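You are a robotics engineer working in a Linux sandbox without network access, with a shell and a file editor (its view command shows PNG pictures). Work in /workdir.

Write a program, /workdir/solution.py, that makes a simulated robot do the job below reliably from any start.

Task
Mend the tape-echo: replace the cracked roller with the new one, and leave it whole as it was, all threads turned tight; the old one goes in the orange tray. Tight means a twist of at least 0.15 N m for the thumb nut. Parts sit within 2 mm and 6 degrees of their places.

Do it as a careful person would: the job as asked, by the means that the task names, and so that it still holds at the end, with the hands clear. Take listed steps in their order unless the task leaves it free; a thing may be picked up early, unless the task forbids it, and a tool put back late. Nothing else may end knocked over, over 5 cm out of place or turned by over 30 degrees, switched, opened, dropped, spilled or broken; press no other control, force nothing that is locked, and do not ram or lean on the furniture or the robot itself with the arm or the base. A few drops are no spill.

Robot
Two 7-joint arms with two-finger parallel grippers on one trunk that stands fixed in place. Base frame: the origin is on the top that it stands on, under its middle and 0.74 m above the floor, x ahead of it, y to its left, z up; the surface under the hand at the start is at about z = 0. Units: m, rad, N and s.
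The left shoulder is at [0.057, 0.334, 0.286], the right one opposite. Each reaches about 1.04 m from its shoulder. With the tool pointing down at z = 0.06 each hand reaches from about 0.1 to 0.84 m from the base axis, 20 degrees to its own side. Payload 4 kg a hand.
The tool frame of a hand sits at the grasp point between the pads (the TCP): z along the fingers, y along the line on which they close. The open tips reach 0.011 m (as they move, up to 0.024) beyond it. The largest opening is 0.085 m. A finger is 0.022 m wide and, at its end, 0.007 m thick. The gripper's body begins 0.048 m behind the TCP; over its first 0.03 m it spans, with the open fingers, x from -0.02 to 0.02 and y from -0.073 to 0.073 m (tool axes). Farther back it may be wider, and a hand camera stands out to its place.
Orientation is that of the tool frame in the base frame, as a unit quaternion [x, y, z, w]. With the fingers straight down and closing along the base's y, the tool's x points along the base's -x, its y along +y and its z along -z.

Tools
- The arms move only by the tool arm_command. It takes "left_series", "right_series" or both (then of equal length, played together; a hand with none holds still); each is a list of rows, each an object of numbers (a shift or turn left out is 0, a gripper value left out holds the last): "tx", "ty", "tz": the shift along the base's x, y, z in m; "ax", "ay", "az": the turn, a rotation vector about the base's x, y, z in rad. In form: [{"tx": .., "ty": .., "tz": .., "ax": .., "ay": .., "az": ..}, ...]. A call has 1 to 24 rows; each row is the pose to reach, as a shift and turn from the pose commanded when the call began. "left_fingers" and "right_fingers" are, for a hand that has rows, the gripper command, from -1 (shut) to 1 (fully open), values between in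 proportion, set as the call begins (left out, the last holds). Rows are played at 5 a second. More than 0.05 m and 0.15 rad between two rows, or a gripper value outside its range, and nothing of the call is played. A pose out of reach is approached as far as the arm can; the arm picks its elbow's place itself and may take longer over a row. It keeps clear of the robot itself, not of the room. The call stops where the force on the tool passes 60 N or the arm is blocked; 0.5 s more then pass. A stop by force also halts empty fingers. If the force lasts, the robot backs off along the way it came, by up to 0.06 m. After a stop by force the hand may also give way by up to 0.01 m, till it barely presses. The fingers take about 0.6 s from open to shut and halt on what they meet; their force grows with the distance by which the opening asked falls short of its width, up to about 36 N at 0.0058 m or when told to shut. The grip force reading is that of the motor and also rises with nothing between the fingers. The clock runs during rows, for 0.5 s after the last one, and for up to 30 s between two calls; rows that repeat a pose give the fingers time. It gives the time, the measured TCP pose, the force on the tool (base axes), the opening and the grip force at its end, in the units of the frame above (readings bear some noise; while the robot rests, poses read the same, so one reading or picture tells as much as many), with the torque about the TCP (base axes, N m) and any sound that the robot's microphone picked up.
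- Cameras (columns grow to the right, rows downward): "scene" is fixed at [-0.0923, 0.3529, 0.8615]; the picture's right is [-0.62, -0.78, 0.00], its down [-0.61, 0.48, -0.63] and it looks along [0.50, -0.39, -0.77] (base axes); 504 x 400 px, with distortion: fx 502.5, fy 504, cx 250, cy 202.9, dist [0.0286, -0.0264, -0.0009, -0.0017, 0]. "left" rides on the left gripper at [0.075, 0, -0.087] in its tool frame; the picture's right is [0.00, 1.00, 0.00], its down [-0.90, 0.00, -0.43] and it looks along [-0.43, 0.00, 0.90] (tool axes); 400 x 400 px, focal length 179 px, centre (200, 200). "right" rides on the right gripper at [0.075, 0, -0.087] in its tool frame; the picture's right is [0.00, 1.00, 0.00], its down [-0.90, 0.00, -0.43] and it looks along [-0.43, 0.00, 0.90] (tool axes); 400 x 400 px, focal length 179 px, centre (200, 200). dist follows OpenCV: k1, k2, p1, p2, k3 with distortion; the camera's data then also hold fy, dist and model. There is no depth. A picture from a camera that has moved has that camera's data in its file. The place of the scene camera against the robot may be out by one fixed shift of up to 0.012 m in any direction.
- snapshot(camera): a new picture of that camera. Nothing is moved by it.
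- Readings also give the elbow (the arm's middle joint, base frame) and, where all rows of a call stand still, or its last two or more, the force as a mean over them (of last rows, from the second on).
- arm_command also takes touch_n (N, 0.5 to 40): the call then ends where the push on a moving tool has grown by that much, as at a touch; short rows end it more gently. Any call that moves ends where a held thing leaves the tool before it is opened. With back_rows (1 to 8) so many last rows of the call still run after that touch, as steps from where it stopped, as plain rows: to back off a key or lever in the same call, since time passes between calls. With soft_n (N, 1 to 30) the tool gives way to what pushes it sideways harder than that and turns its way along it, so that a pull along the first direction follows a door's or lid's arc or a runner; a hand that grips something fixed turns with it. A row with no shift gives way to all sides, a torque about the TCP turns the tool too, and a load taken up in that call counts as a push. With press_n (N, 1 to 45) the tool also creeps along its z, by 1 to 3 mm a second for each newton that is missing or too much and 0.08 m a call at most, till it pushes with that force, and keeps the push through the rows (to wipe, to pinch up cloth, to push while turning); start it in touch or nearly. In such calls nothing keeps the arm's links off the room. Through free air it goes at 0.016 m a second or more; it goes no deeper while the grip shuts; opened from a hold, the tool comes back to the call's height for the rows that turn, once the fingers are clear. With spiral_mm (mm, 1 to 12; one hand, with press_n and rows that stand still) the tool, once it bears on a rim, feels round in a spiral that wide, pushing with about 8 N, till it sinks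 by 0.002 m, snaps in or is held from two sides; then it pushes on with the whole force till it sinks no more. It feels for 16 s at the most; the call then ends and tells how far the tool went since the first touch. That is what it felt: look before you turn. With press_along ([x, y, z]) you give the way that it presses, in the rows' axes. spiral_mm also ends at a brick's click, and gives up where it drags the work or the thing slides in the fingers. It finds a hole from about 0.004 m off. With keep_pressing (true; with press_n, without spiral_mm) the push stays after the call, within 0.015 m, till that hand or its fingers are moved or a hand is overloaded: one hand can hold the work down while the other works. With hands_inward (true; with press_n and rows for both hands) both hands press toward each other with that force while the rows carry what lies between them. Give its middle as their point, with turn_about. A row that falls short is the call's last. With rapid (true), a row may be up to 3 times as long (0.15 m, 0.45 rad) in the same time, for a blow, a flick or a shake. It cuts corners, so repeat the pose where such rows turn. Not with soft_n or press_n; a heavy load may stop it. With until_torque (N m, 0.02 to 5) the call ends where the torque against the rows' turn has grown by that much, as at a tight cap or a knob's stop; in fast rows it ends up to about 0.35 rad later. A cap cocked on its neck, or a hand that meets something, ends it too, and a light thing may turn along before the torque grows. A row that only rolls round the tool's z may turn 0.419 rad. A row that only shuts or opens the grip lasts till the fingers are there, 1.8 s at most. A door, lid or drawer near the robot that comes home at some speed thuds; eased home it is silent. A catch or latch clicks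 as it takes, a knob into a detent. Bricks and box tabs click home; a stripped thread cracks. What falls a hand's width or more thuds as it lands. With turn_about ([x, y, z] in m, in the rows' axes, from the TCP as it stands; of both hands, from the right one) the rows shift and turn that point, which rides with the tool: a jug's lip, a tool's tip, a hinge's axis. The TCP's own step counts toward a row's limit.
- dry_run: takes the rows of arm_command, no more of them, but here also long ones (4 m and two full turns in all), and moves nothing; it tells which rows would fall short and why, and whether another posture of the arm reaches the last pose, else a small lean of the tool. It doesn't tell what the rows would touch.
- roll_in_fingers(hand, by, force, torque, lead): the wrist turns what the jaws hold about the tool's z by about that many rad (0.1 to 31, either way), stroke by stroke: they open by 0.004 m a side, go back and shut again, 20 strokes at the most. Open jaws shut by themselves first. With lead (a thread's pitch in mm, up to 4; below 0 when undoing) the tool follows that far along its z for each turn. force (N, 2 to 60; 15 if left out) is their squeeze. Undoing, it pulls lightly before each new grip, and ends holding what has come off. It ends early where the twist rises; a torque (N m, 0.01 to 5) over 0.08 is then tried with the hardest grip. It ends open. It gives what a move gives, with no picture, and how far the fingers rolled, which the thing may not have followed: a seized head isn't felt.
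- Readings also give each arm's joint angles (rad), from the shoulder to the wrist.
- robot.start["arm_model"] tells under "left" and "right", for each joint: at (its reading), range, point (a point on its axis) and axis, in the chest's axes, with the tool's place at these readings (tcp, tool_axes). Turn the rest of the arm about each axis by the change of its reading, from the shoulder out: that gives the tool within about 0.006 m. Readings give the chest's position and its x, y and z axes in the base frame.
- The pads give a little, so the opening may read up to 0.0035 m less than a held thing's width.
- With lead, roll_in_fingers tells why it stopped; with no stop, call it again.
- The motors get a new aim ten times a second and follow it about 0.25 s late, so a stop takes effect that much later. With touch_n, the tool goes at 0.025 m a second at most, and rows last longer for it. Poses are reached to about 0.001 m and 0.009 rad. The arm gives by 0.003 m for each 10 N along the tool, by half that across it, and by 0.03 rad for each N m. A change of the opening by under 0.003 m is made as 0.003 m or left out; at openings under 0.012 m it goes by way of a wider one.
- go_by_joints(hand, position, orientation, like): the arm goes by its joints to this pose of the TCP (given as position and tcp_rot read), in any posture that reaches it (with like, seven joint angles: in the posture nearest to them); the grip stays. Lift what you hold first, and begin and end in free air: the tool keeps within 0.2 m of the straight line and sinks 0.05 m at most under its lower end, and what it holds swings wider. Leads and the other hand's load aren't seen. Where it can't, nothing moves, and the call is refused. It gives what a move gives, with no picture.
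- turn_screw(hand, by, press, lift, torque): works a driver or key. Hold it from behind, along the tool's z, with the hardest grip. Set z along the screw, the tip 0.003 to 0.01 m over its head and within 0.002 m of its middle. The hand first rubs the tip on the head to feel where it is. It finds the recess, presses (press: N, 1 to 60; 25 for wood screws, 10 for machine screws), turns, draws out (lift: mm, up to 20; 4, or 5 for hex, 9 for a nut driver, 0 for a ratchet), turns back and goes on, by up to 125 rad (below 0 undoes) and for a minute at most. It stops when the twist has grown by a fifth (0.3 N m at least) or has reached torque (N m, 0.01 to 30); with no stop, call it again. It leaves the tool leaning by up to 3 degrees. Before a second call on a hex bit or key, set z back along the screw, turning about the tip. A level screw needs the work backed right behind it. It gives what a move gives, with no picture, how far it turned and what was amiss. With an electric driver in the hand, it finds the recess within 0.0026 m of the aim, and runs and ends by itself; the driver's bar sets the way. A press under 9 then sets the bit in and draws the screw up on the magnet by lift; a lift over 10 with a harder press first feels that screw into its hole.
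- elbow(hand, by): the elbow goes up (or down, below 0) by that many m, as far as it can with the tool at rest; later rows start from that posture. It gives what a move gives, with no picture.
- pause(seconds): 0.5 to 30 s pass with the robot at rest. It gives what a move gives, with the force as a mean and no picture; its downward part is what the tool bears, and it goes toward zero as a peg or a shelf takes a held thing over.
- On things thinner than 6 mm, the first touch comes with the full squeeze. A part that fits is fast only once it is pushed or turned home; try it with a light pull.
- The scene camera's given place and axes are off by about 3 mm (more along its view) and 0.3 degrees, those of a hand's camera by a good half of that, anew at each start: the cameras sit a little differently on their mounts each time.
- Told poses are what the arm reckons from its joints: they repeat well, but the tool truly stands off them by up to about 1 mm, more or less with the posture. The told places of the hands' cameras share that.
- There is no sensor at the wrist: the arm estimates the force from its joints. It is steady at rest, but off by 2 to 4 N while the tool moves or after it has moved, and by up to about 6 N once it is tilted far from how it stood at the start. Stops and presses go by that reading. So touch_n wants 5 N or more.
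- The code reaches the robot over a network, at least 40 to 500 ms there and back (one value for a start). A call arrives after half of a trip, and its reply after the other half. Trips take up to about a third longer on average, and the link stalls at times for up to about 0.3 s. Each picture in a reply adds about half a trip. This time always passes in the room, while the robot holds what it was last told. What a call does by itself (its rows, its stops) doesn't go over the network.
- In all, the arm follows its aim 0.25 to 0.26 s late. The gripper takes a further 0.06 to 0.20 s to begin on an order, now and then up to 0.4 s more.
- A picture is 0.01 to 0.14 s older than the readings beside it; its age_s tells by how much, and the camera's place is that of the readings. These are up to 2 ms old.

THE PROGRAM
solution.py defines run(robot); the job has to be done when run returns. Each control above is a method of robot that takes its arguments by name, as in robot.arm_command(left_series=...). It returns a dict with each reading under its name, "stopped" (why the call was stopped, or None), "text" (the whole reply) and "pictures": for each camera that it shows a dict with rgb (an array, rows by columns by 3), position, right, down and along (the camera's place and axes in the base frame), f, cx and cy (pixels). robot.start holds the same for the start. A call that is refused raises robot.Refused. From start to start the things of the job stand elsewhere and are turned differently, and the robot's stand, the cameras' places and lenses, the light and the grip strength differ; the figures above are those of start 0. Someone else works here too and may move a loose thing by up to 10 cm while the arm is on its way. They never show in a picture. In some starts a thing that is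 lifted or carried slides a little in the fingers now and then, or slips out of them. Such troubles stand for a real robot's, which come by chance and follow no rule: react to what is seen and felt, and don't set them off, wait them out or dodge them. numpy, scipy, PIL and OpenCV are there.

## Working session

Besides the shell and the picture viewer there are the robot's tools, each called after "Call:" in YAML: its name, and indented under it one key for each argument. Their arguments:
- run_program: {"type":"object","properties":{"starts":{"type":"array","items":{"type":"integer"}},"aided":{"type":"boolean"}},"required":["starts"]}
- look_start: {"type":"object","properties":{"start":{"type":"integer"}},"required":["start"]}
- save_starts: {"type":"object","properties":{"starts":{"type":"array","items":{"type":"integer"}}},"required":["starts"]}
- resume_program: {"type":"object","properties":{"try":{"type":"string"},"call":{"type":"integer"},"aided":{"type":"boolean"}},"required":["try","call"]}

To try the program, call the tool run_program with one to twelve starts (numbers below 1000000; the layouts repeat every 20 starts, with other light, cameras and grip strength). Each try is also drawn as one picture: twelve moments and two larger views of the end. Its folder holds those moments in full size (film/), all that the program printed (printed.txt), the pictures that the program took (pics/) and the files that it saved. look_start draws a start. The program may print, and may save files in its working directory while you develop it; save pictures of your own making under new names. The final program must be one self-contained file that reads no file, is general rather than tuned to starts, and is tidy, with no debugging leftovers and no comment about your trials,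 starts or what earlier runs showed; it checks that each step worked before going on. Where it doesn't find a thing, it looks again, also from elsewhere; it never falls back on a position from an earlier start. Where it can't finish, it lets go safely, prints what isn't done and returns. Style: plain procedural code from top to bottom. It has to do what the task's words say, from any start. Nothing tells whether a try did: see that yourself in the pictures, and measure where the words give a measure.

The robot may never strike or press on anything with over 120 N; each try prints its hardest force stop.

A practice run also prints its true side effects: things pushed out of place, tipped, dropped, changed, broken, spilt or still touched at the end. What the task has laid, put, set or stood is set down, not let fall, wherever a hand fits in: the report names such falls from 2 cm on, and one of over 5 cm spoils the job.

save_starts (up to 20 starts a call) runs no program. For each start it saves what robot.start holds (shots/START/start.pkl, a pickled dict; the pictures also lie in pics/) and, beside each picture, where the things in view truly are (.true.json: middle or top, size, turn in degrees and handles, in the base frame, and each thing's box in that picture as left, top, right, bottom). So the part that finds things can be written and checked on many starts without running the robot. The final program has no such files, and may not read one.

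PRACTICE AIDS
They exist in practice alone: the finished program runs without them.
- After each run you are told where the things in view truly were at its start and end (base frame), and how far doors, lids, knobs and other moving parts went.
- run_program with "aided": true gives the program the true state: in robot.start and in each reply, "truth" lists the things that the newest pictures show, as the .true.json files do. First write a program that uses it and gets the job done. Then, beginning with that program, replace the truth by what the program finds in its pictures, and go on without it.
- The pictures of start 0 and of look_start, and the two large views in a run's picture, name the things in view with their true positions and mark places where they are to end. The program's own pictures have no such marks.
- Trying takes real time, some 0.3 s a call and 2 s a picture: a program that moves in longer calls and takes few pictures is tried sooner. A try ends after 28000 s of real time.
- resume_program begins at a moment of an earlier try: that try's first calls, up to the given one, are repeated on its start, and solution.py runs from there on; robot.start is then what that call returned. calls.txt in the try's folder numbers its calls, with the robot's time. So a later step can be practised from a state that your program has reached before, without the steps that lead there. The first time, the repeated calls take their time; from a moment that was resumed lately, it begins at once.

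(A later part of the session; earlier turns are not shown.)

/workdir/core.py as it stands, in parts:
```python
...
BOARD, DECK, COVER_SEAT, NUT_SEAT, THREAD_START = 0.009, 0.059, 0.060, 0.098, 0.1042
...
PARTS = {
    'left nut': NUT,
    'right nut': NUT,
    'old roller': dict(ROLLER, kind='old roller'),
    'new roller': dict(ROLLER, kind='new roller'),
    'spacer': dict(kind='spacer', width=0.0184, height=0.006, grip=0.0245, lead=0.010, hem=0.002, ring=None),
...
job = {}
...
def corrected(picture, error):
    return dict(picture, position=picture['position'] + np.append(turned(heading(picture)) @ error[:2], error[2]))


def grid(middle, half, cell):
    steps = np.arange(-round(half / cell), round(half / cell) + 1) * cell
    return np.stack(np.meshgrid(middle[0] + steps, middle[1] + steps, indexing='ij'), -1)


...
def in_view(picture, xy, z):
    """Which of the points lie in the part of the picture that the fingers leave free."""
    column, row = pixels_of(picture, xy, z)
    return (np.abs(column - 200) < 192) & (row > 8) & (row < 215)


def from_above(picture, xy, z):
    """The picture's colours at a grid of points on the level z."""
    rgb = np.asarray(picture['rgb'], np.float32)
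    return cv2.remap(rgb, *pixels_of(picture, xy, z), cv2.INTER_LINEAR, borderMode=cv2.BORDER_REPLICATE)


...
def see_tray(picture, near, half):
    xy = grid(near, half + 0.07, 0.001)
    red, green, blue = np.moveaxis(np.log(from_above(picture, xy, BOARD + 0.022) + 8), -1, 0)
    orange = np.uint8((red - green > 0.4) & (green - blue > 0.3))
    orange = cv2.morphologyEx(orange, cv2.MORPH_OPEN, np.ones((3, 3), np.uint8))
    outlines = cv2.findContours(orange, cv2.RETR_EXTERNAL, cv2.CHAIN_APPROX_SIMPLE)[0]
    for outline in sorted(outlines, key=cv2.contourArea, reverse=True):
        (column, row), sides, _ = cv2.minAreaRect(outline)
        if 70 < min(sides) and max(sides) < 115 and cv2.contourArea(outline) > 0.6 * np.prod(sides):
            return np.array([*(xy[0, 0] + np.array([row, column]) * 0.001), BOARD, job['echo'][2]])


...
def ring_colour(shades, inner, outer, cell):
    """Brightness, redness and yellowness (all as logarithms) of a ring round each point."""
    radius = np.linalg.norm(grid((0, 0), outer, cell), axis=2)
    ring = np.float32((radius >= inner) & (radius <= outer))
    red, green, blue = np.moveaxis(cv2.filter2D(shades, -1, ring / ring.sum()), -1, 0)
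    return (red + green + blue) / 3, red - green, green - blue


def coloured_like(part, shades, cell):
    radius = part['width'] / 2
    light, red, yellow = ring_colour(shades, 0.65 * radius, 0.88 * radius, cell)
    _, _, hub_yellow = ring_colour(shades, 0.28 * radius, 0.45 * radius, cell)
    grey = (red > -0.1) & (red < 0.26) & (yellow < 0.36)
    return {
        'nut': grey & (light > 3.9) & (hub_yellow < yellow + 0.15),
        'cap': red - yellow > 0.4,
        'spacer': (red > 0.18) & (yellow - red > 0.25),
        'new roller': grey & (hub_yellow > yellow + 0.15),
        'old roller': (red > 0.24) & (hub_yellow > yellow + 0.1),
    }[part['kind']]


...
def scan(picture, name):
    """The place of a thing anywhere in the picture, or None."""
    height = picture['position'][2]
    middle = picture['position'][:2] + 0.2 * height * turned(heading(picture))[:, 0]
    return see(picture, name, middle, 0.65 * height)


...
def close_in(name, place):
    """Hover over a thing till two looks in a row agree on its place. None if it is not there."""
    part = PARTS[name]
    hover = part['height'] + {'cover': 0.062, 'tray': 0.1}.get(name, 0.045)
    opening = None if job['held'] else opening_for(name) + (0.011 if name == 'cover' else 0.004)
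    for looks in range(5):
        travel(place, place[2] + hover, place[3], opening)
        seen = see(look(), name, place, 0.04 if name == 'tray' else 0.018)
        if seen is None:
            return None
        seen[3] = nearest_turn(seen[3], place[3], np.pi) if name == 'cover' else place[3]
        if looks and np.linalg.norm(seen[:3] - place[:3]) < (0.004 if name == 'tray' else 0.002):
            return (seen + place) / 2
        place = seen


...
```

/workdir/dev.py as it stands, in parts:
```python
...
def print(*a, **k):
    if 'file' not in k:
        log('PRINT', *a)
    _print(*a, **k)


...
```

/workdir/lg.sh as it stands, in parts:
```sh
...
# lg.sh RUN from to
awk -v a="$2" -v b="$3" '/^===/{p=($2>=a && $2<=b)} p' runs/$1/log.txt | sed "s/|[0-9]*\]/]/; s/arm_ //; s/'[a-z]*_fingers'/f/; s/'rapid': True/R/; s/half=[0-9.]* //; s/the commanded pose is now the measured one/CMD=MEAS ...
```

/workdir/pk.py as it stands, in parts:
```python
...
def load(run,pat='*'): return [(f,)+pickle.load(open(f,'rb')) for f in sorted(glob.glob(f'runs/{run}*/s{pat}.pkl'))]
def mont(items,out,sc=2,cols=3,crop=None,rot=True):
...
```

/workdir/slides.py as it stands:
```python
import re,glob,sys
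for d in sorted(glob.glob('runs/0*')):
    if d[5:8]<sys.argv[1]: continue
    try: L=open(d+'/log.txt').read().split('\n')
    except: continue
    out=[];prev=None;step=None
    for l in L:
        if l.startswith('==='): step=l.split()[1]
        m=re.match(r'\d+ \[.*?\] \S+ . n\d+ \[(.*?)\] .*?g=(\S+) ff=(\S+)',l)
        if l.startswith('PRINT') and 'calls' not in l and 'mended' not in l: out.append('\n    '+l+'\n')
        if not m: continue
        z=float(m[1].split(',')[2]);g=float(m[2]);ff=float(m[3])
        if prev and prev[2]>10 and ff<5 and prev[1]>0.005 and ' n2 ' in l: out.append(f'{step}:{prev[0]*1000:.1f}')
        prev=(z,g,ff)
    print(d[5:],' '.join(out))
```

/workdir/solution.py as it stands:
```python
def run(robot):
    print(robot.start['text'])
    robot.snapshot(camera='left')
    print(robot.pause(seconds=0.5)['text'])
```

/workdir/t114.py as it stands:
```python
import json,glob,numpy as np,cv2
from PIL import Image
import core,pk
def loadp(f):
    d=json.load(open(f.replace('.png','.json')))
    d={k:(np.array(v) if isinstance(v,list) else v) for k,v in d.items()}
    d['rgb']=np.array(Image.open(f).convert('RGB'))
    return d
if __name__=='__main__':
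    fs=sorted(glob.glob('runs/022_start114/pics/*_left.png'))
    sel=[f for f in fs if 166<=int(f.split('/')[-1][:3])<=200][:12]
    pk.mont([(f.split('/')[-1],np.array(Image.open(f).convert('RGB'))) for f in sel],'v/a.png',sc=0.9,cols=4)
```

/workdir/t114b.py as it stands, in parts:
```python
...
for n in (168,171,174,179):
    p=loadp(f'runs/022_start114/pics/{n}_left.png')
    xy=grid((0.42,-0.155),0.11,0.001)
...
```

```bash
cd /workdir && grep -h -B1 "'press_n': 20" runs/*/log.txt | sed "s/|[0-9]*\]/]/; s/arm_ //; s/the commanded pose is now the measured one/CMD=MEAS/; s/, /,/g; s/the force on the tool changed by as much as was asked.*got/TOUCH/" | cut -c1-330 | head -60; echo; grep -h "'touch_n': 20" runs/*/log.txt | grep -c snap; grep -h "'touch_n': 20" runs/*/log.txt | grep -vc snap;  grep -h "'touch_n': 20" runs/018*/log.txt | cut -c1-400 | head -14
```

```text
229 [438.9] l n13 [0.3053,0.0252,0.106] y=-26.8 l=0.4 F=[0.8,0.3,2.9] g=0.0151 ff=36.6 {'touch_n': 20} ["stopped in row 13 (left hand): TOUCH"]
230 [448.1] l n1 [0.305,0.0254,0.1061] y=-26.6 l=1.9 F=[1.8,0.3,2.2] g=0.0151 ff=37.3 {'press_n': 20,'spiral_mm': 5} ['the left tool went since the first touch: [-0.0007,0.0004,0.0002]','stopped in row 1 (left hand): it sank and bears again,or is held from two sides; CMD=MEAS']
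--
299 [449.0] l n13 [0.2553,-0.0263,0.11] y=-26.6 l=0.4 F=[1.5,-0.2,1.3] g=0.0161 ff=29.6 {'touch_n': 20} ["stopped in row 11 (left hand): TOUCH"]
300 [466.2] l n1 [0.2601,-0.028,0.1093] y=-26.6 l=0.5 F=[4.4,2.2,9.6] g=0.0161 ff=30.0 {'press_n': 20,'spiral_mm': 5} ['the left tool went since the first touch: [0.0046,-0.0027,-0.0003]']
--
319 [487.2] l n14 [0.2558,-0.0263,0.1117] y=-26.5 l=0.5 F=[2.1,0.4,4.0] g=0.0157 ff=29.7 {'touch_n': 20} ["stopped in row 11 (left hand): TOUCH"]
320 [504.3] l n1 [0.2606,-0.0283,0.1112] y=-26.3 l=0.2 F=[4.2,1.8,9.7] g=0.0157 ff=29.6 {'press_n': 20,'spiral_mm': 5} ['the left tool went since the first touch: [0.0048,-0.0026,-0.0001]']
--
339 [525.5] l n13 [0.2564,-0.0258,0.1113] y=-26.6 l=0.1 F=[1.3,0.3,4.4] g=0.0157 ff=29.5 {'touch_n': 20} ["stopped in row 10 (left hand): TOUCH"]
340 [542.5] l n1 [0.2612,-0.0278,0.1109] y=-26.5 l=0.5 F=[2.3,3.8,7.4] g=0.0157 ff=29.7 {'press_n': 20,'spiral_mm': 5} ['the left tool went since the first touch: [0.005,-0.0021,-0.0002]']
--
270 [564.0] l n14 [0.2567,-0.0266,0.111] y=-26.7 l=0.3 F=[1.8,1.3,1.2] g=0.0151 ff=36.7 {'touch_n': 20} ["stopped in row 11 (left hand): TOUCH"]
271 [581.6] l n1 [0.2617,-0.0293,0.1106] y=-26.6 l=0.3 F=[3.0,5.7,8.2] g=0.0151 ff=37.1 {'press_n': 20,'spiral_mm': 5} ['the left tool went since the first touch: [0.0051,-0.0029,-0.0001]']
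--
290 [611.6] l n14 [0.2569,-0.0266,0.1102] y=-26.2 l=0.3 F=[0.1,1.5,3.9] g=0.0151 ff=36.4 {'touch_n': 20} ["stopped in row 12 (left hand): TOUCH"]
291 [629.1] l n1 [0.2548,-0.0304,0.1099] y=-26.4 l=0.6 F=[7.1,5.2,10.1] g=0.0151 ff=36.8 {'press_n': 20,'spiral_mm': 5} ['the left tool went since the first touch: [-0.002,-0.0039,0.0]']
--
310 [658.9] l n14 [0.2573,-0.0263,0.111] y=-26.2 l=0.3 F=[2.5,3.1,2.6] g=0.0151 ff=37.1 {'touch_n': 20} ["stopped in row 12 (left hand): TOUCH"]
311 [676.4] l n1 [0.2623,-0.0302,0.1104] y=-26.3 l=0.4 F=[6.4,5.4,7.9] g=0.0151 ff=37.0 {'press_n': 20,'spiral_mm': 5} ['the left tool went since the first touch: [0.005,-0.0039,-0.0003]']
--
329 [704.3] l n14 [0.2563,-0.0264,0.1114] y=-26.3 l=0.1 F=[1.7,1.7,1.6] g=0.0151 ff=36.7 {'touch_n': 20} ["stopped in row 11 (left hand): TOUCH"]
330 [721.6] l n1 [0.2547,-0.0315,0.1113] y=-26.5 l=0.5 F=[5.0,0.9,9.8] g=0.0151 ff=36.9 {'press_n': 20,'spiral_mm': 5} ['the left tool went since the first touch: [-0.0018,-0.005,0.0]']
--
345 [523.0] l n13 [0.3054,-0.0264,0.1101] y=-26.3 l=0.3 F=[0.7,0.2,0.7] g=0.0151 ff=37.1 {'touch_n': 20} ["stopped in row 11 (left hand): TOUCH"]
346 [540.2] l n1 [0.3056,-0.0303,0.11] y=-30.2 l=0.2 F=[1.8,-2.2,5.7] g=0.0151 ff=36.8 {'press_n': 20,'spiral_mm': 5} ['the left tool went since the first touch: [0.0002,-0.004,0.0]']
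--
381 [576.2] l n13 [0.3058,-0.0263,0.1102] y=-26.2 l=0.3 F=[0.3,-0.6,1.1] g=0.0151 ff=37.3 {'touch_n': 20} ["stopped in row 12 (left hand): TOUCH"]
382 [593.4] l n1 [0.3006,-0.0198,0.1053] y=-29.0 l=0.7 F=[0.1,4.3,9.8] g=0.0151 ff=36.6 {'press_n': 20,'spiral_mm': 5} ['the left tool went since the first touch: [-0.0051,0.0065,-0.0046]']
--
417 [628.8] l n13 [0.3063,-0.0265,0.1103] y=-26.5 l=0.3 F=[0.1,-1.1,2.0] g=0.0151 ff=36.8 {'touch_n': 20} ["stopped in row 11 (left hand): TOUCH"]
418 [646.3] l n1 [0.3164,-0.0262,0.1057] y=-25.2 l=0.2 F=[0.7,-0.9,1.7] g=0.0151 ff=36.9 {'press_n': 20,'spiral_mm': 5} ['the left tool went since the first touch: [0.0106,0.0001,-0.0041]','stopped in row 1 (left hand): it sank and bears again,or is held from two sides; CMD=MEAS']
--
452 [681.7] l n14 [0.3062,-0.0254,0.11] y=-26.1 l=0.2 F=[-1.1,-1.4,2.3] g=0.0151 ff=36.2 {'touch_n': 20} ["stopped in row 12 (left hand): TOUCH"]
453 [698.9] l n1 [0.2938,-0.0233,0.1057] y=-28.8 l=1.2 F=[4.5,-3.4,5.6] g=0.0151 ff=36.7 {'press_n': 20,'spiral_mm': 5} ['the left tool went since the first touch: [-0.0125,0.0027,-0.0041]']
--
488 [734.3] l n13 [0.3057,-0.026,0.1106] y=-26.2 l=0.5 F=[1.4,-0.3,0.8] g=0.0151 ff=36.5 {'touch_n': 20} ["stopped in row 12 (left hand): TOUCH"]
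489 [751.4] l n1 [0.3028,-0.0269,0.11] y=-29.9 l=0.9 F=[1.8,-6.7,7.7] g=0.0151 ff=36.6 {'press_n': 20,'spiral_mm': 5} ['the left tool went since the first touch: [-0.0031,-0.0009,-0.0001]']
--
526 [788.5] l n13 [0.3067,-0.0258,0.1089] y=-26.4 l=0.4 F=[0.4,-1.1,0.8] g=0.0151 ff=36.9 {'touch_n': 20} ["stopped in row 12 (left hand): TOUCH"]
527 [805.7] l n1 [0.3005,-0.0182,0.1053] y=-30.0 l=1.2 F=[0.9,2.1,7.9] g=0.0151 ff=36.5 {'press_n': 20,'spiral_mm': 5} ['the left tool went since the first touch: [-0.0061,0.0078,-0.0033]']

60
14
207 [365.3|1413] arm_ l n14 [0.2551, -0.0261, 0.1063] y=-26.9 l=0.1 F=[-1.6, 0.3, 1.7] g=0.0156 ff=38.9 {'touch_n': 20} ['heard: snap', "stopped in row 13 (left hand): the force on the tool changed by as much as was asked; the commanded pose now lies on the row's line, as far along as the tool got"]
208 [450.6|1492] arm_ r n13 [0.2556, -0.0751, 0.1058] y=-27.0 l=0.3 F=[2.5, 0.8, 3.2] g=0.0156 ff=29.0 {'touch_n': 20} ['heard: snap', "stopped in row 13 (right hand): the force on the tool changed by as much as was asked; the commanded pose now lies on the row's line, as far along as the tool got"]
209 [432.2|1473] arm_ l n14 [0.2548, 0.0744, 0.1063] y=-26.9 l=0.5 F=[-0.1, -0.8, 1.7] g=0.0155 ff=32.0 {'touch_n': 20} ['heard: snap', "stopped in row 12 (left hand): the force on the tool changed by as much as was asked; the commanded pose now lies on the row's line, as far along as the tool got"]
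209 [430.7|1519] arm_ l n13 [0.2555, 0.0246, 0.1065] y=-26.6 l=0.3 F=[0.5, 0.8, 3.0] g=0.0157 ff=29.6 {'touch_n': 20} ['heard: snap', "stopped in row 12 (left hand): the force on the tool changed by as much as was asked; the commanded pose now lies on the row's line, as far along as the tool got"]
240 [492.6|1528] arm_ l n13 [0.3049, 0.0248, 0.106] y=-26.7 l=0.5 F=[-2.9, -1.4, -0.4] g=0.0152 ff=30.1 {'touch_n': 20} ['heard: snap', "stopped in row 13 (left hand): the force on the tool changed by as much as was asked; the commanded pose now lies on the row's line, as far along as the tool got"]
210 [378.1|1468] arm_ l n13 [0.2544, -0.0249, 0.1065] y=-26.3 l=0.2 F=[-1.6, 1.4, 1.3] g=0.0156 ff=38.6 {'touch_n': 20} ['heard: snap', "stopped in row 12 (left hand): the force on the tool changed by as much as was asked; the commanded pose now lies on the row's line, as far along as the tool got"]
213 [419.4|1417] arm_ l n14 [0.3047, 0.0249, 0.1059] y=-26.6 l=0.3 F=[0.0, -1.0, 0.0] g=0.0155 ff=43.6 {'touch_n': 20} ['heard: snap', "stopped in row 14 (left hand): the force on the tool changed by as much as was asked; the commanded pose now lies on the row's line, as far along as the tool got"]
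211 [441.8|1575] arm_ l n14 [0.305, 0.024, 0.1063] y=-26.8 l=0.4 F=[-2.6, 3.6, -1.6] g=0.0152 ff=36.6 {'touch_n': 20} ['heard: snap', "stopped in row 13 (left hand): the force on the tool changed by as much as was asked; the commanded pose now lies on the row's line, as far along as the tool got"]
211 [409.9|1380] arm_ r n13 [0.2567, -0.1254, 0.1061] y=-26.8 l=0.3 F=[-2.0, -2.9, 1.5] g=0.0156 ff=35.9 {'touch_n': 20} ['heard: snap', "stopped in row 12 (right hand): the force on the tool changed by as much as was asked; the commanded pose now lies on the row's line, as far along as the tool got"]
207 [409.6|1531] arm_ l n14 [0.2561, -0.025, 0.1061] y=-26.7 l=0.2 F=[-0.1, 3.4, -1.9] g=0.0157 ff=33.9 {'touch_n': 20} ['heard: snap', "stopped in row 13 (left hand): the force on the tool changed by as much as was asked; the commanded pose now lies on the row's line, as far along as the tool got"]
209 [403.5|1357] arm_ l n14 [0.3048, 0.025, 0.1061] y=-27.0 l=0.0 F=[-0.7, 0.9, 2.6] g=0.0157 ff=42.2 {'touch_n': 20} ['heard: snap', "stopped in row 13 (left hand): the force on the tool changed by as much as was asked; the commanded pose now lies on the row's line, as far along as the tool got"]
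208 [361.9|1386] arm_ r n14 [0.3053, -0.1251, 0.1058] y=-27.2 l=0.6 F=[1.0, -2.3, -1.1] g=0.0156 ff=27.3 {'touch_n': 20} ['heard: snap', "stopped in row 13 (right hand): the force on the tool changed by as much as was asked; the commanded pose now lies on the row's line, as far along as the tool got"]
```

```bash
cd /workdir && cp core.py solution.py && ls shots | wc -l && ls runs | wc -l && cat > tr1.py <<'E'
import glob,pickle,numpy as np,cv2,json,re
from t114 import loadp
import core
from core import *
rows=[]
ims=[]
for d in sorted(glob.glob('runs/0*_start*')):
    fs=sorted(glob.glob(d+'/pics/*_left.json')+glob.glob(d+'/pics/*_right.json'))
    for f in fs:
        j=json.load(open(f))
        pos=j['position']
        if abs(pos[2]-0.22)<0.003 and pos[1]<-0.09 and pos[0]>0.28 and abs(j['down'][1])<0.03 and j['down'][0]>0.8:
            try: p=loadp(f.replace('.json','.png'))
            except Exception: break
            c=np.array([pos[0]+0.075,pos[1]])
            xy=grid(c,0.11,0.001); im=from_above(p,xy,0.031)
            L=np.log(im+8); rg=L[...,0]-L[...,1]; gb=L[...,1]-L[...,2]
            t=(slice(80,135),slice(75,145)); tb=(slice(60,170),slice(5,35))
            rows.append((d,np.percentile(rg[t],[2,50]),np.percentile(gb[t],[2,50]),np.percentile(rg[tb],[50,98]),np.percentile(gb[tb],[50,98])))
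            ims.append((d[5:],np.uint8(im)))
            break
pickle.dump((rows,ims),open('v/tr.pk','wb'))
A=np.array([np.r_[r[1:]] for r in rows])
print(len(rows)); np.set_printoptions(precision=2,suppress=True)
print('min',A.min(0)); print('p5',np.percentile(A,5,axis=0)); print('med',np.median(A,0)); print('p95',np.percentile(A,95,axis=0)); print('max',A.max(0))
import pk
o=np.argsort(-A[:,4])[:24]
for i in o: print(rows[i][0],A[i])
pk.mont([ims[i] for i in o],'v/a.png',sc=1,cols=6)
E
python3 tr1.py
```

```text
20
124
73
min [0.36 0.53 0.33 0.57 0.02 0.08 0.27 0.31]
p5 [0.51 0.55 0.45 0.59 0.14 0.16 0.29 0.33]
med [0.56 0.6  0.53 0.67 0.19 0.21 0.37 0.42]
p95 [0.61 0.65 0.61 0.73 0.23 0.25 0.41 0.46]
max [0.63 0.68 0.67 0.76 0.24 0.27 0.43 0.47]
runs/022_start114 [0.62 0.64 0.63 0.73 0.24 0.27 0.43 0.47]
runs/015_start75 [0.62 0.68 0.59 0.74 0.24 0.27 0.38 0.44]
runs/015_start67 [0.59 0.64 0.55 0.68 0.23 0.25 0.4  0.44]
runs/021_start54 [0.58 0.62 0.55 0.68 0.23 0.25 0.4  0.45]
runs/016_start54 [0.57 0.62 0.54 0.65 0.23 0.25 0.4  0.45]
runs/018_start104 [0.63 0.67 0.58 0.71 0.23 0.26 0.35 0.4 ]
runs/018_start100 [0.59 0.65 0.48 0.67 0.23 0.25 0.35 0.4 ]
runs/015_start73 [0.6  0.64 0.52 0.68 0.22 0.24 0.38 0.42]
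runs/012_start37 [0.51 0.6  0.41 0.67 0.22 0.24 0.4  0.45]
runs/016_start47 [0.59 0.61 0.55 0.66 0.22 0.24 0.39 0.42]
runs/016_start46 [0.52 0.61 0.47 0.71 0.22 0.24 0.41 0.45]
runs/021_start46 [0.52 0.62 0.47 0.73 0.22 0.25 0.41 0.46]
runs/022_start119 [0.59 0.62 0.58 0.72 0.22 0.24 0.39 0.45]
runs/020_start46 [0.51 0.61 0.45 0.73 0.22 0.24 0.41 0.45]
runs/022_start115 [0.59 0.62 0.53 0.64 0.21 0.23 0.35 0.38]
runs/015_start82 [0.53 0.59 0.5  0.63 0.21 0.23 0.4  0.44]
runs/022_start113 [0.58 0.62 0.6  0.72 0.21 0.23 0.41 0.45]
runs/022_start118 [0.59 0.62 0.62 0.74 0.21 0.23 0.42 0.46]
runs/014_start61 [0.58 0.63 0.57 0.7  0.2  0.22 0.38 0.42]
runs/018_start102 [0.57 0.6  0.57 0.68 0.2  0.23 0.4  0.46]
runs/020_start56 [0.59 0.62 0.59 0.68 0.2  0.22 0.38 0.42]
runs/018_start109 [0.56 0.61 0.55 0.7  0.2  0.21 0.39 0.43]
runs/016_start53 [0.36 0.61 0.33 0.65 0.2  0.22 0.37 0.41]
runs/020_start45 [0.57 0.62 0.56 0.71 0.2  0.21 0.4  0.44]
```

View /workdir/v/a.png

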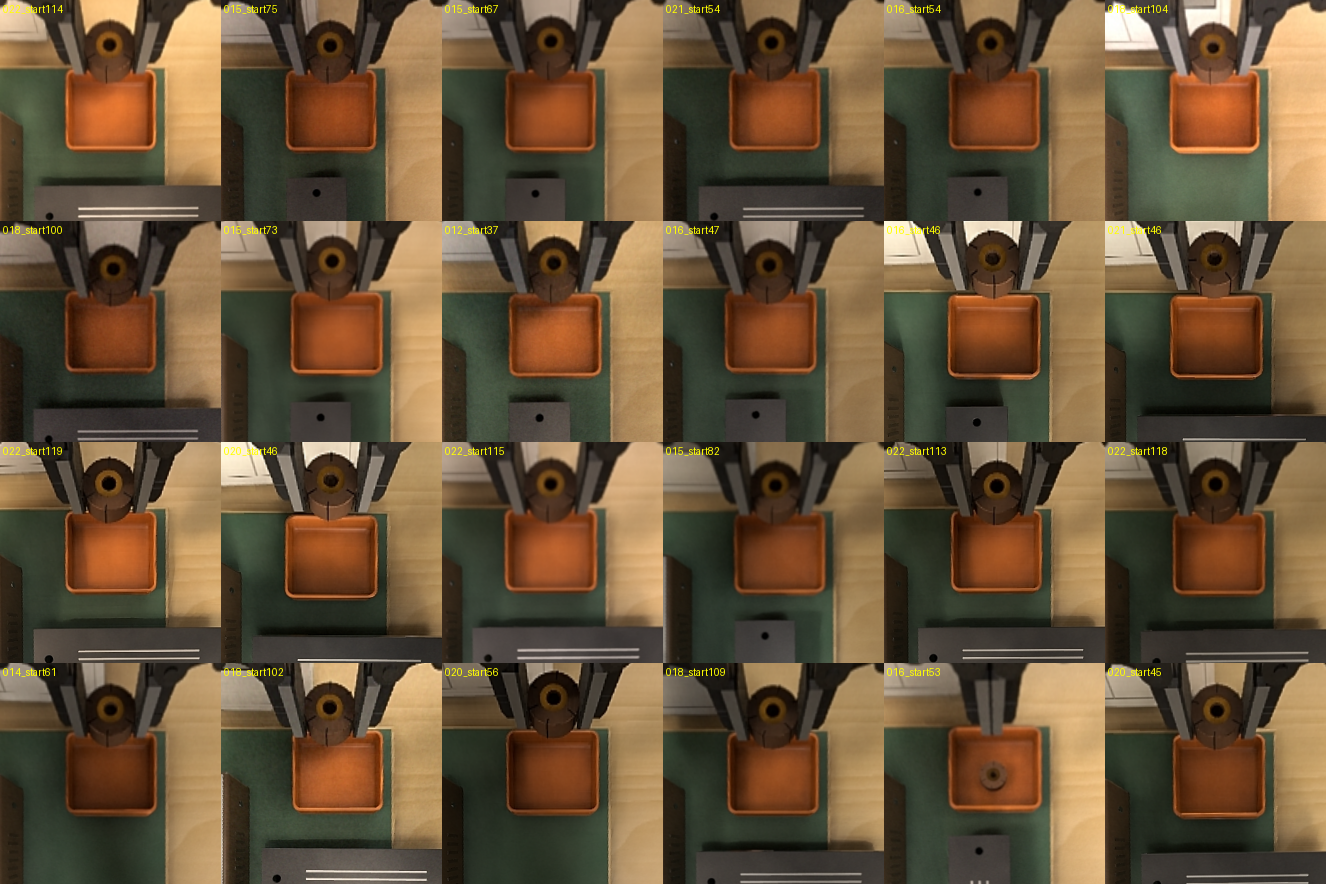

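```bash
cd /workdir && cat > col1.py <<'E'
import glob,pickle,numpy as np,cv2,json,re
import core
from core import *
out=[]
for d in sorted(glob.glob('runs/01[2-8]_start*')):
    try: lines=open(d+'/log.txt').read().split('\n')
    except Exception: continue
    for l in lines:
        m=re.match(r'\s+SEE s(\d+) (.+?) half=([\d.]+) -> (\[.*?\])',l)
        if not m or m[2] in('cover','tray'): continue
        try: p=pickle.load(open(f'{d}/s{m[1]}.pkl','rb'))[0]
        except Exception: continue
        place=np.array(json.loads(m[4])); part=PARTS[m[2]]; wide=float(m[3])>0.05
        cell=0.001 if wide else 0.0004
        xy=grid(place,0.016,cell); sh=np.log(from_above(p,xy,place[2]+part['height'])+8); c=len(xy)//2
        r=part['width']/2
        a=[v[c,c] for v in ring_colour(sh,0.65*r,0.88*r,cell)]; h=ring_colour(sh,0.28*r,0.45*r,cell)[2][c,c]
        out.append((d,m[1],part['kind'],wide,*a,h))
pickle.dump(out,open('v/col.pk','wb'))
np.set_printoptions(precision=2,suppress=True,linewidth=150)
print(len({o[0] for o in out}),'runs')
for k in ('nut','cap','spacer','new roller','old roller'):
  for w in (False,True):
    A=np.array([o[4:] for o in out if o[2]==k and o[3]==w])
    if not len(A): continue
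    B=np.c_[A[:,:3],A[:,3]-A[:,2],A[:,1]-A[:,2]]
    print(k,'wide' if w else 'near',len(A),'light red yellow hub-yel red-yel')
    for q in (0,1,50,99,100): print('   ',q,np.percentile(B,q,axis=0))
E
python3 col1.py
```

```text
52 runs
nut near 695 light red yellow hub-yel red-yel
    0 [ 3.9  -0.04  0.02 -0.05 -0.18]
    1 [ 4.13 -0.02  0.03 -0.04 -0.16]
    50 [ 4.68  0.07  0.1  -0.01 -0.03]
    99 [5.22 0.13 0.19 0.02 0.04]
    100 [5.31 0.15 0.22 0.08 0.06]
nut wide 29 light red yellow hub-yel red-yel
    0 [ 4.04 -0.05  0.01 -0.06 -0.19]
    1 [ 4.06 -0.04  0.02 -0.05 -0.15]
    50 [ 4.83  0.05  0.08 -0.   -0.03]
    99 [5.39 0.11 0.14 0.03 0.02]
    100 [5.46 0.11 0.14 0.03 0.02]
cap near 260 light red yellow hub-yel red-yel
    0 [ 3.79  0.83  0.06 -0.04  0.69]
    1 [ 3.87  0.86  0.07 -0.01  0.7 ]
    50 [4.24 0.96 0.18 0.01 0.8 ]
    99 [4.6  1.1  0.25 0.04 0.89]
    100 [4.68 1.12 0.26 0.05 0.9 ]
cap wide 3 light red yellow hub-yel red-yel
    0 [4.27 0.81 0.08 0.01 0.68]
    1 [4.28 0.81 0.08 0.01 0.68]
    50 [4.72 0.81 0.13 0.01 0.71]
    99 [4.72 0.85 0.15 0.02 0.73]
    100 [4.72 0.86 0.15 0.02 0.73]
spacer near 269 light red yellow hub-yel red-yel
    0 [ 3.47  0.31  0.76 -0.63 -0.89]
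    1 [ 3.66  0.32  0.82 -0.57 -0.84]
    50 [ 4.09  0.38  1.04 -0.35 -0.66]
    99 [ 4.52  0.45  1.25 -0.05 -0.47]
    100 [ 4.66  0.46  1.3  -0.02 -0.43]
new roller near 173 light red yellow hub-yel red-yel
    0 [ 3.16 -0.01 -0.01  0.18 -0.08]
    1 [ 3.22 -0.   -0.    0.44 -0.07]
    50 [ 3.57  0.08  0.08  0.67 -0.01]
    99 [3.94 0.15 0.18 0.76 0.07]
    100 [3.95 0.18 0.23 0.78 0.07]
new roller wide 58 light red yellow hub-yel red-yel
    0 [ 3.39 -0.06  0.01 -0.05 -0.22]
    1 [ 3.45 -0.04  0.03 -0.04 -0.21]
    50 [ 4.    0.08  0.18  0.16 -0.1 ]
    99 [4.58 0.21 0.34 0.49 0.02]
    100 [4.68 0.23 0.36 0.5  0.03]
old roller near 164 light red yellow hub-yel red-yel
    0 [ 3.7   0.25  0.19  0.24 -0.03]
    1 [ 3.76  0.27  0.22  0.29 -0.03]
    50 [4.11 0.35 0.33 0.46 0.02]
    99 [4.42 0.41 0.39 0.61 0.1 ]
    100 [4.43 0.41 0.39 0.66 0.1 ]
old roller wide 3 light red yellow hub-yel red-yel
    0 [ 4.24  0.28  0.28  0.47 -0.  ]
    1 [ 4.24  0.28  0.28  0.47 -0.  ]
    50 [4.28 0.34 0.33 0.49 0.01]
    99 [4.32 0.35 0.33 0.49 0.02]
    100 [4.32 0.35 0.33 0.49 0.02]
```

```bash
cd /workdir && grep -E "SEE.*half=0.018 -> None" runs/01[2-8]*/log.txt | cut -c1-200 | head -70; python3 - <<'E'
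import pickle,numpy as np,pk
out=pickle.load(open('/workdir/v/col.pk','rb'))
n=sorted([o for o in out if o[2]=='nut' and not o[3]],key=lambda o:o[4])[:12]
r=sorted([o for o in out if o[2]=='old roller' and not o[3]],key=lambda o:o[5])[:6]
for o in n+r: print(o[0],o[1],np.round(o[4:],2))
pk.mont([(o[0][5:]+' '+o[1],pickle.load(open(f'{o[0]}/s{o[1]}.pkl','rb'))[0]['rgb']) for o in n+r],'v/a.png',sc=1.5,cols=6,crop=(130,130,270,270))
E
```

```text
runs/014_start61/log.txt:   SEE s027 new roller half=0.018 -> None [None] err=None true=([0.39, -0.019, 0.015], 0) 0.0s
runs/015_start70/log.txt:   SEE s020 old roller half=0.018 -> None [None] err=None true=([0.351, 0.006, 0.065], 180) 0.1s
runs/015_start72/log.txt:   SEE s029 new roller half=0.018 -> None [None] err=None true=([0.446, 0.277, 0.015], 0) 0.0s
runs/016_start40/log.txt:   SEE s015 right nut half=0.018 -> None [None, None, None] err=None true=([0.244, -0.152, 0.021], 90) 0.1s
runs/016_start40/log.txt:   SEE s058 left nut half=0.018 -> None [None, None] err=None true=([0.199, 0.115, 0.066], 0) 0.1s
runs/016_start41/log.txt:   SEE s039 new roller half=0.018 -> None [None, None] err=None true=([0.296, -0.04, 0.065], 0) 0.1s
runs/016_start41/log.txt:   SEE s053 cap half=0.018 -> None [None, None] err=None true=([0.227, -0.07, 0.064], 0) 0.1s
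runs/016_start44/log.txt:   SEE s063 right nut half=0.018 -> None [None, None, None] err=None true=([0.283, -0.037, 0.068], 35) 0.1s
runs/016_start46/log.txt:   SEE s036 old roller half=0.018 -> None [None, None] err=None true=([0.384, -0.09, 0.015], 0) 0.1s
runs/016_start46/log.txt:   SEE s071 left nut half=0.018 -> None [None, None, None] err=None true=([0.267, 0.162, 0.066], 180) 0.1s
runs/016_start46/log.txt:   SEE s084 right nut half=0.018 -> None [None] err=None true=([0.261, 0.022, 0.071], 90) 0.0s
runs/016_start47/log.txt:   SEE s008 left nut half=0.018 -> None [None, None, None] err=None true=([0.3, 0.123, 0.105], 180) 0.1s
runs/016_start47/log.txt:   SEE s054 cover half=0.018 -> None [] err=None true=([0.305, 0.042, 0.087], 22) 1.1s
runs/016_start47/log.txt:   SEE s060 cover half=0.018 -> None [] err=None true=([0.312, 0.065, 0.094], 0) 0.8s
runs/016_start47/log.txt:   SEE s061 cover half=0.018 -> None [] err=None true=([0.312, 0.065, 0.094], 0) 0.8s
runs/016_start49/log.txt:   SEE s012 right nut half=0.018 -> None [None, None, None] err=None true=([0.319, -0.177, 0.021], 90) 0.1s
runs/016_start49/log.txt:   SEE s018 cover half=0.018 -> None [] err=None true=([0.253, -0.034, 0.091], 17) 0.5s
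runs/016_start50/log.txt:   SEE s008 left nut half=0.018 -> None [None, None] err=None true=([0.242, 0.15, 0.066], 180) 0.1s
runs/016_start50/log.txt:   SEE s014 right nut half=0.018 -> None [None, None] err=None true=([0.248, -0.008, 0.066], 180) 0.1s
runs/016_start50/log.txt:   SEE s028 old roller half=0.018 -> None [None, None] err=None true=([0.335, -0.018, 0.065], 0) 0.1s
runs/016_start51/log.txt:   SEE s016 cover half=0.018 -> None [] err=None true=([0.251, 0.059, 0.068], 28) 0.7s
runs/016_start52/log.txt:   SEE s014 right nut half=0.018 -> None [None, None, None] err=None true=([0.266, 0.151, 0.066], 0) 0.1s
runs/016_start52/log.txt:   SEE s059 cover half=0.018 -> None [] err=None true=([0.307, -0.156, 0.041], 172) 1.2s
runs/016_start53/log.txt:   SEE s049 cap half=0.018 -> None [None, None] err=None true=([0.209, -0.023, 0.064], 180) 0.1s
runs/016_start54/log.txt:   SEE s033 new roller half=0.018 -> None [None] err=None true=([0.43, 0.101, 0.015], 180) 0.0s
runs/016_start54/log.txt:   SEE s049 cap half=0.018 -> None [None, None] err=None true=([0.27, 0.032, 0.064], 0) 0.0s
runs/017_start20/log.txt:   SEE s018 cover half=0.018 -> None [] err=None true=([0.249, -0.046, 0.089], 22) 2.7s
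runs/017_start21/log.txt:   SEE s033 right nut half=0.018 -> None [None, None] err=None true=([0.221, -0.148, 0.066], 180) 0.1s
runs/017_start21/log.txt:   SEE s047 cover half=0.018 -> None [] err=None true=([0.205, 0.172, 0.037], 90) 2.7s
runs/017_start22/log.txt:   SEE s024 left nut half=0.018 -> None [None, None] err=None true=([0.22, 0.123, 0.066], 0) 0.1s
runs/017_start28/log.txt:   SEE s016 right nut half=0.018 -> None [None, None] err=None true=([0.202, -0.117, 0.066], 0) 0.1s
runs/017_start29/log.txt:   SEE s008 left nut half=0.018 -> None [None, None, None] err=None true=([0.183, 0.158, 0.021], 90) 0.1s
runs/017_start29/log.txt:   SEE s017 left nut half=0.018 -> None [None, None] err=None true=([0.206, 0.13, 0.071], 90) 0.1s
runs/017_start29/log.txt:   SEE s023 right nut half=0.018 -> None [None, None] err=None true=([0.258, -0.073, 0.107], 32) 0.1s
runs/017_start29/log.txt:   SEE s038 right nut half=0.018 -> None [None, None, None] err=None true=([0.31, -0.203, 0.016], 180) 0.1s
runs/017_start29/log.txt:   SEE s079 left nut half=0.018 -> None [None, None] err=None true=([0.213, 0.124, 0.071], 90) 0.1s
runs/017_start29/log.txt:   SEE s090 left nut half=0.018 -> None [None, None, None] err=None true=([0.21, -0.04, 0.066], 0) 0.1s
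runs/017_start29/log.txt:   SEE s101 left nut half=0.018 -> None [None, None, None] err=None true=([0.21, -0.04, 0.066], 0) 0.1s
runs/017_start29/log.txt:   SEE s110 left nut half=0.018 -> None [None, None] err=None true=([0.214, 0.114, 0.071], 90) 0.1s
runs/017_start29/log.txt:   SEE s115 left nut half=0.018 -> None [None] err=None true=([0.214, 0.114, 0.071], 90) 0.1s
runs/017_start29/log.txt:   SEE s118 left nut half=0.018 -> None [None, None] err=None true=([0.214, 0.114, 0.071], 90) 0.1s
runs/017_start29/log.txt:   SEE s130 left nut half=0.018 -> None [None, None, None] err=None true=([0.21, -0.04, 0.066], 0) 0.1s
runs/017_start31/log.txt:   SEE s024 left nut half=0.018 -> None [None, None, None] err=None true=([0.268, 0.003, 0.066], 0) 0.1s
runs/017_start36/log.txt:   SEE s029 cover half=0.018 -> None [] err=None true=([0.293, 0.224, 0.028], 180) 2.4s
runs/016_start40 014 [3.9  0.05 0.06 0.08]
runs/017_start29 132 [3.93 0.06 0.1  0.08]
runs/017_start29 037 [3.97 0.08 0.09 0.11]
runs/017_start29 133 [4.06 0.06 0.09 0.07]
runs/016_start46 075 [4.06 0.08 0.13 0.12]
runs/017_start29 134 [4.11 0.07 0.09 0.08]
runs/016_start46 073 [4.12 0.08 0.12 0.1 ]
runs/016_start46 078 [4.13 0.08 0.13 0.11]
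runs/017_start29 012 [4.15 0.05 0.22 0.22]
runs/016_start46 074 [4.15 0.07 0.12 0.12]
runs/017_start29 014 [4.16 0.05 0.22 0.23]
runs/017_start29 013 [4.2  0.05 0.21 0.21]
runs/016_start50 031 [4.27 0.25 0.27 0.74]
runs/016_start50 030 [4.19 0.26 0.27 0.77]
runs/016_start50 027 [4.1  0.27 0.28 0.64]
runs/016_start50 026 [4.04 0.28 0.28 0.68]
runs/016_start50 035 [4.27 0.29 0.3  0.78]
runs/018_start111 018 [4.08 0.29 0.19 0.57]
```

View /workdir/v/a.png

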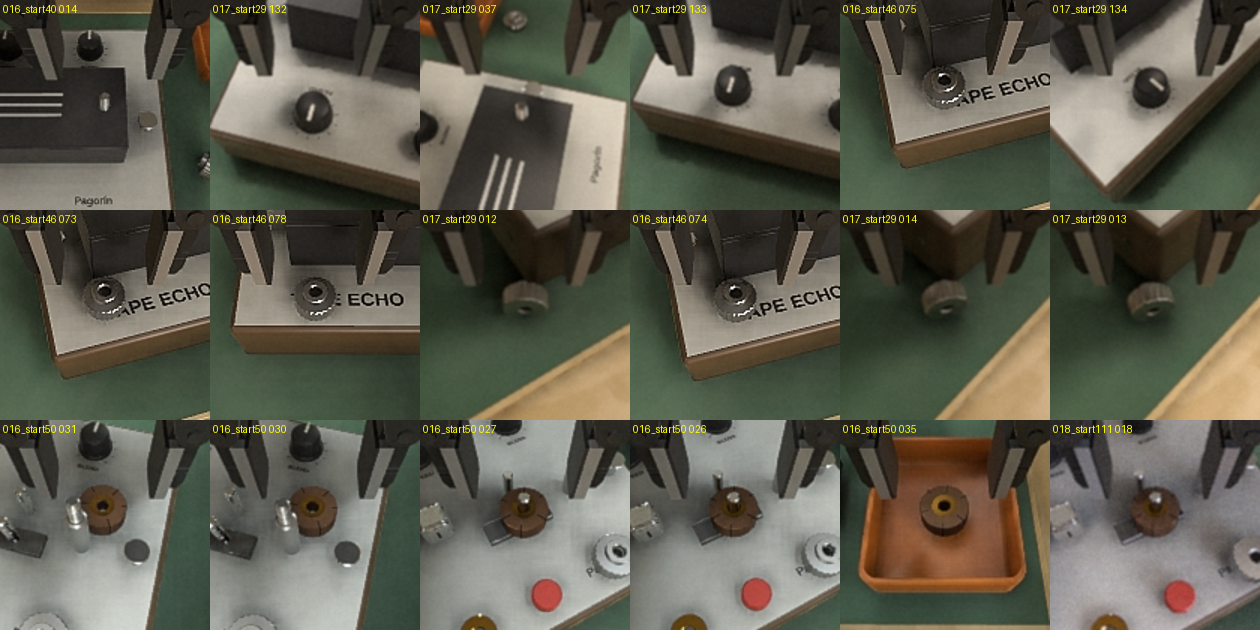

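```bash
cd /workdir && cp core.py core_v5.py && python3 - <<'E'
s=open('core.py').read()
def rep(a,b):
    global s
    assert s.count(a)==1,(a,s.count(a)); s=s.replace(a,b)
rep("'old roller': (red > 0.24)","'old roller': (red > 0.19)")
rep("""    xy = grid(near, half + 0.07, 0.001)
    red, green, blue = np.moveaxis(np.log(from_above(picture, xy, BOARD + 0.022) + 8), -1, 0)
    orange = np.uint8((red - green > 0.4) & (green - blue > 0.3))
""","""    xy, rim = grid(near, half + 0.07, 0.001), BOARD + 0.022
    red, green, blue = np.moveaxis(np.log(from_above(picture, xy, rim) + 8), -1, 0)
    orange = np.uint8((red - green > 0.4) & (green - blue > 0.3) & in_view(picture, xy, rim))
""")
rep("{'cover': 0.062, 'tray': 0.1}","{'cover': 0.062, 'tray': 0.14}")
open('core.py','w').write(s)
E
cat > tr2.py <<'E'
import glob,numpy as np,json
from t114 import loadp
import core
from core import *
core.job['echo']=np.array([0.3,0,0])
for d in sorted(glob.glob('runs/022_start*')+glob.glob('runs/018_start*')):
    fs=sorted(glob.glob(d+'/pics/*_right.json'))
    f=[f for f in fs if abs(json.load(open(f))['position'][2]-0.407)<0.004 and abs(json.load(open(f))['position'][0]-0.255)<0.005][0]
    p=loadp(f.replace('.json','.png'))
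    print(d,np.round(scan(p,'tray'),3) if scan(p,'tray') is not None else None)
for n in (168,171,174,177,179,182):
    print(n,see_tray(loadp(f'runs/022_start114/pics/{n}_left.png'),(0.42,-0.155),0.04))
E
python3 tr2.py
```

```text
runs/018_start100 [ 0.37  -0.207  0.009  0.   ]
runs/018_start101 [ 0.366 -0.254  0.009  0.   ]
runs/018_start102 [ 0.368 -0.104  0.009  0.   ]
runs/018_start103 [ 0.373 -0.154  0.009  0.   ]
runs/018_start104 [ 0.419 -0.155  0.009  0.   ]
runs/018_start105 [ 0.371 -0.206  0.009  0.   ]
runs/018_start106 [ 0.417 -0.154  0.009  0.   ]
runs/018_start107 [ 0.42  -0.155  0.009  0.   ]
runs/018_start108 [ 0.371 -0.302  0.009  0.   ]
runs/018_start109 [ 0.367 -0.205  0.009  0.   ]
runs/018_start110 [ 0.418 -0.155  0.009  0.   ]
runs/018_start111 [ 0.416 -0.305  0.009  0.   ]
runs/022_start112 [ 0.42  -0.153  0.009  0.   ]
runs/022_start113 [ 0.368 -0.205  0.009  0.   ]
runs/022_start114 [ 0.417 -0.155  0.009  0.   ]
runs/022_start115 [ 0.368 -0.205  0.009  0.   ]
runs/022_start116 [ 0.414 -0.254  0.009  0.   ]
runs/022_start117 [ 0.418 -0.157  0.009  0.   ]
runs/022_start118 [ 0.418 -0.202  0.009  0.   ]
runs/022_start119 [ 0.42  -0.203  0.009  0.   ]
runs/022_start120 [ 0.37  -0.204  0.009  0.   ]
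runs/022_start121 [ 0.367 -0.255  0.009  0.   ]
168 [ 0.415 -0.154  0.009  0.   ]
171 [ 0.4185 -0.154   0.009   0.    ]
174 [ 0.4155 -0.154   0.009   0.    ]
177 [ 0.4185 -0.155   0.009   0.    ]
179 [ 0.4145 -0.1545  0.009   0.    ]
182 [ 0.418 -0.153  0.009  0.   ]
```

```bash
cd /workdir; for r in runs/00[6-9]* runs/01[0-5]* runs/018* runs/022*; do m=$(grep -E "Mishap|Stopped" $r/printed.txt | sed 's/Mishap: //' | tr '\n' ' ' | cut -c1-250); [ -n "$m" ] && echo "$r: $m"; done; ls -d runs/01[0-5]* runs/018* runs/022* | wc -l
```

```text
runs/012_start20: Stopped: the right nut is not in its seat. Not done: screw the right nut on. 
runs/012_start28: Stopped: the spacer could not be brought to its place. Not done: put the spacer back, press the cap on, put the cover back, screw the left nut on, screw the right nut on. 
runs/015_start70: the old roller slipped out of the fingers. the cap did not snap home. 
runs/015_start72: the cover slipped out of the fingers. 
runs/018_start104: something is in the way under the cover. the cover slipped out of the fingers. the cover slipped out of the fingers. 
runs/018_start111: the left nut is not right down. the arm did not get there (stopped in row 16 (right hand): the held thing left the tool; the commanded pose is now the measured one). 
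runs/022_start112: the cover slipped out of the fingers. the cap did not snap home. 
runs/022_start113: the spacer slipped out of the fingers. 
runs/022_start114: the tray was not found. the tray was not found. the tray was not found. the tray was not found. the tray was not found. the tray was not found. 
runs/022_start120: the cover slipped out of the fingers. 
48
```

```bash
cd /workdir && python3 - <<'E'
from t114 import *
fs=sorted(glob.glob('runs/022_start113/pics/*_left.png'))
for f in fs:
    d=loadp(f); print(f[-12:-9],np.round(d['position'],3), np.round(np.degrees(np.arctan2(d['down'][1],d['down'][0]))),end=' | ')
E
python3 slides.py 2>&1 | tail -40
```

```text
000 [0.359 0.152 0.426] -0.0 | 004 [0.255 0.17  0.407] -0.0 | 014 [0.338 0.017 0.247] -180.0 | 016 [ 0.263 -0.057  0.246] 90.0 | 019 [0.188 0.018 0.247] 0.0 | 022 [0.187 0.101 0.244] -0.0 | 024 [0.186 0.102 0.244] 0.0 | 066 [ 0.187 -0.061  0.243] 0.0 | 068 [ 0.186 -0.062  0.243] -0.0 | 103 [ 0.263 -0.056  0.246] 90.0 | 105 [ 0.263 -0.056  0.246] 90.0 | 108 [ 0.262 -0.055  0.247] 90.0 | 110 [ 0.262 -0.055  0.247] 90.0 | 125 [0.188 0.008 0.223] -26.0 | 127 [0.187 0.009 0.223] -26.0 | 142 [0.188 0.008 0.213] -27.0 | 144 [0.187 0.009 0.213] -27.0 | 158 [0.188 0.008 0.208] -27.0 | 160 [0.188 0.009 0.208] -27.0 | 169 [ 0.293 -0.205  0.22 ] 0.0 | 171 [ 0.296 -0.206  0.22 ] 0.0 | 180 [ 0.372 -0.281  0.156] 90.0 | 182 [ 0.372 -0.281  0.156] 90.0 | 186 [ 0.297 -0.207  0.219] 0.0 | 188 [ 0.294 -0.206  0.219] 0.0 | 193 [0.342 0.152 0.153] 0.0 | 195 [0.343 0.155 0.153] 0.0 | 209 [0.188 0.009 0.207] -27.0 | 211 [0.188 0.009 0.207] -27.0 | 215 [0.132 0.024 0.197] 1.0 | 217 [0.132 0.022 0.197] 0.0 | 227 [0.132 0.023 0.197] 0.0 | 229 [0.132 0.022 0.196] 0.0 | 231 [0.132 0.022 0.196] 0.0 | 233 [0.132 0.022 0.196] 0.0 |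 244 [0.131 0.024 0.197] 0.0 | 246 [0.131 0.025 0.196] 0.0 | 259 [0.189 0.008 0.214] -27.0 | 261 [0.187 0.009 0.213] -26.0 | 265 [ 0.132 -0.016  0.2  ] -0.0 | 267 [ 0.131 -0.015  0.2  ] 0.0 | 280 [0.189 0.008 0.223] -27.0 | 282 [0.188 0.009 0.222] -27.0 | 286 [ 0.266 -0.306  0.195] 90.0 | 288 [ 0.265 -0.305  0.195] 90.0 | 301 [ 0.264 -0.055  0.246] 91.0 | 303 [ 0.261 -0.056  0.247] 90.0 | 312 [0.283 0.1   0.205] -179.0 | 314 [0.284 0.101 0.205] -180.0 | 351 [ 0.283 -0.059  0.204] -179.0 | 353 [ 0.282 -0.061  0.205] -179.0 | Traceback (most recent call last):
  File "/workdir/slides.py", line 3, in <module>
    if d[5:8]<sys.argv[1]: continue
              ~~~~~~~~^^^
IndexError: list index out of range
```

```bash
cd /workdir && cp core.py solution.py && python3 -c "import solution"
```

```text
(no output)
```

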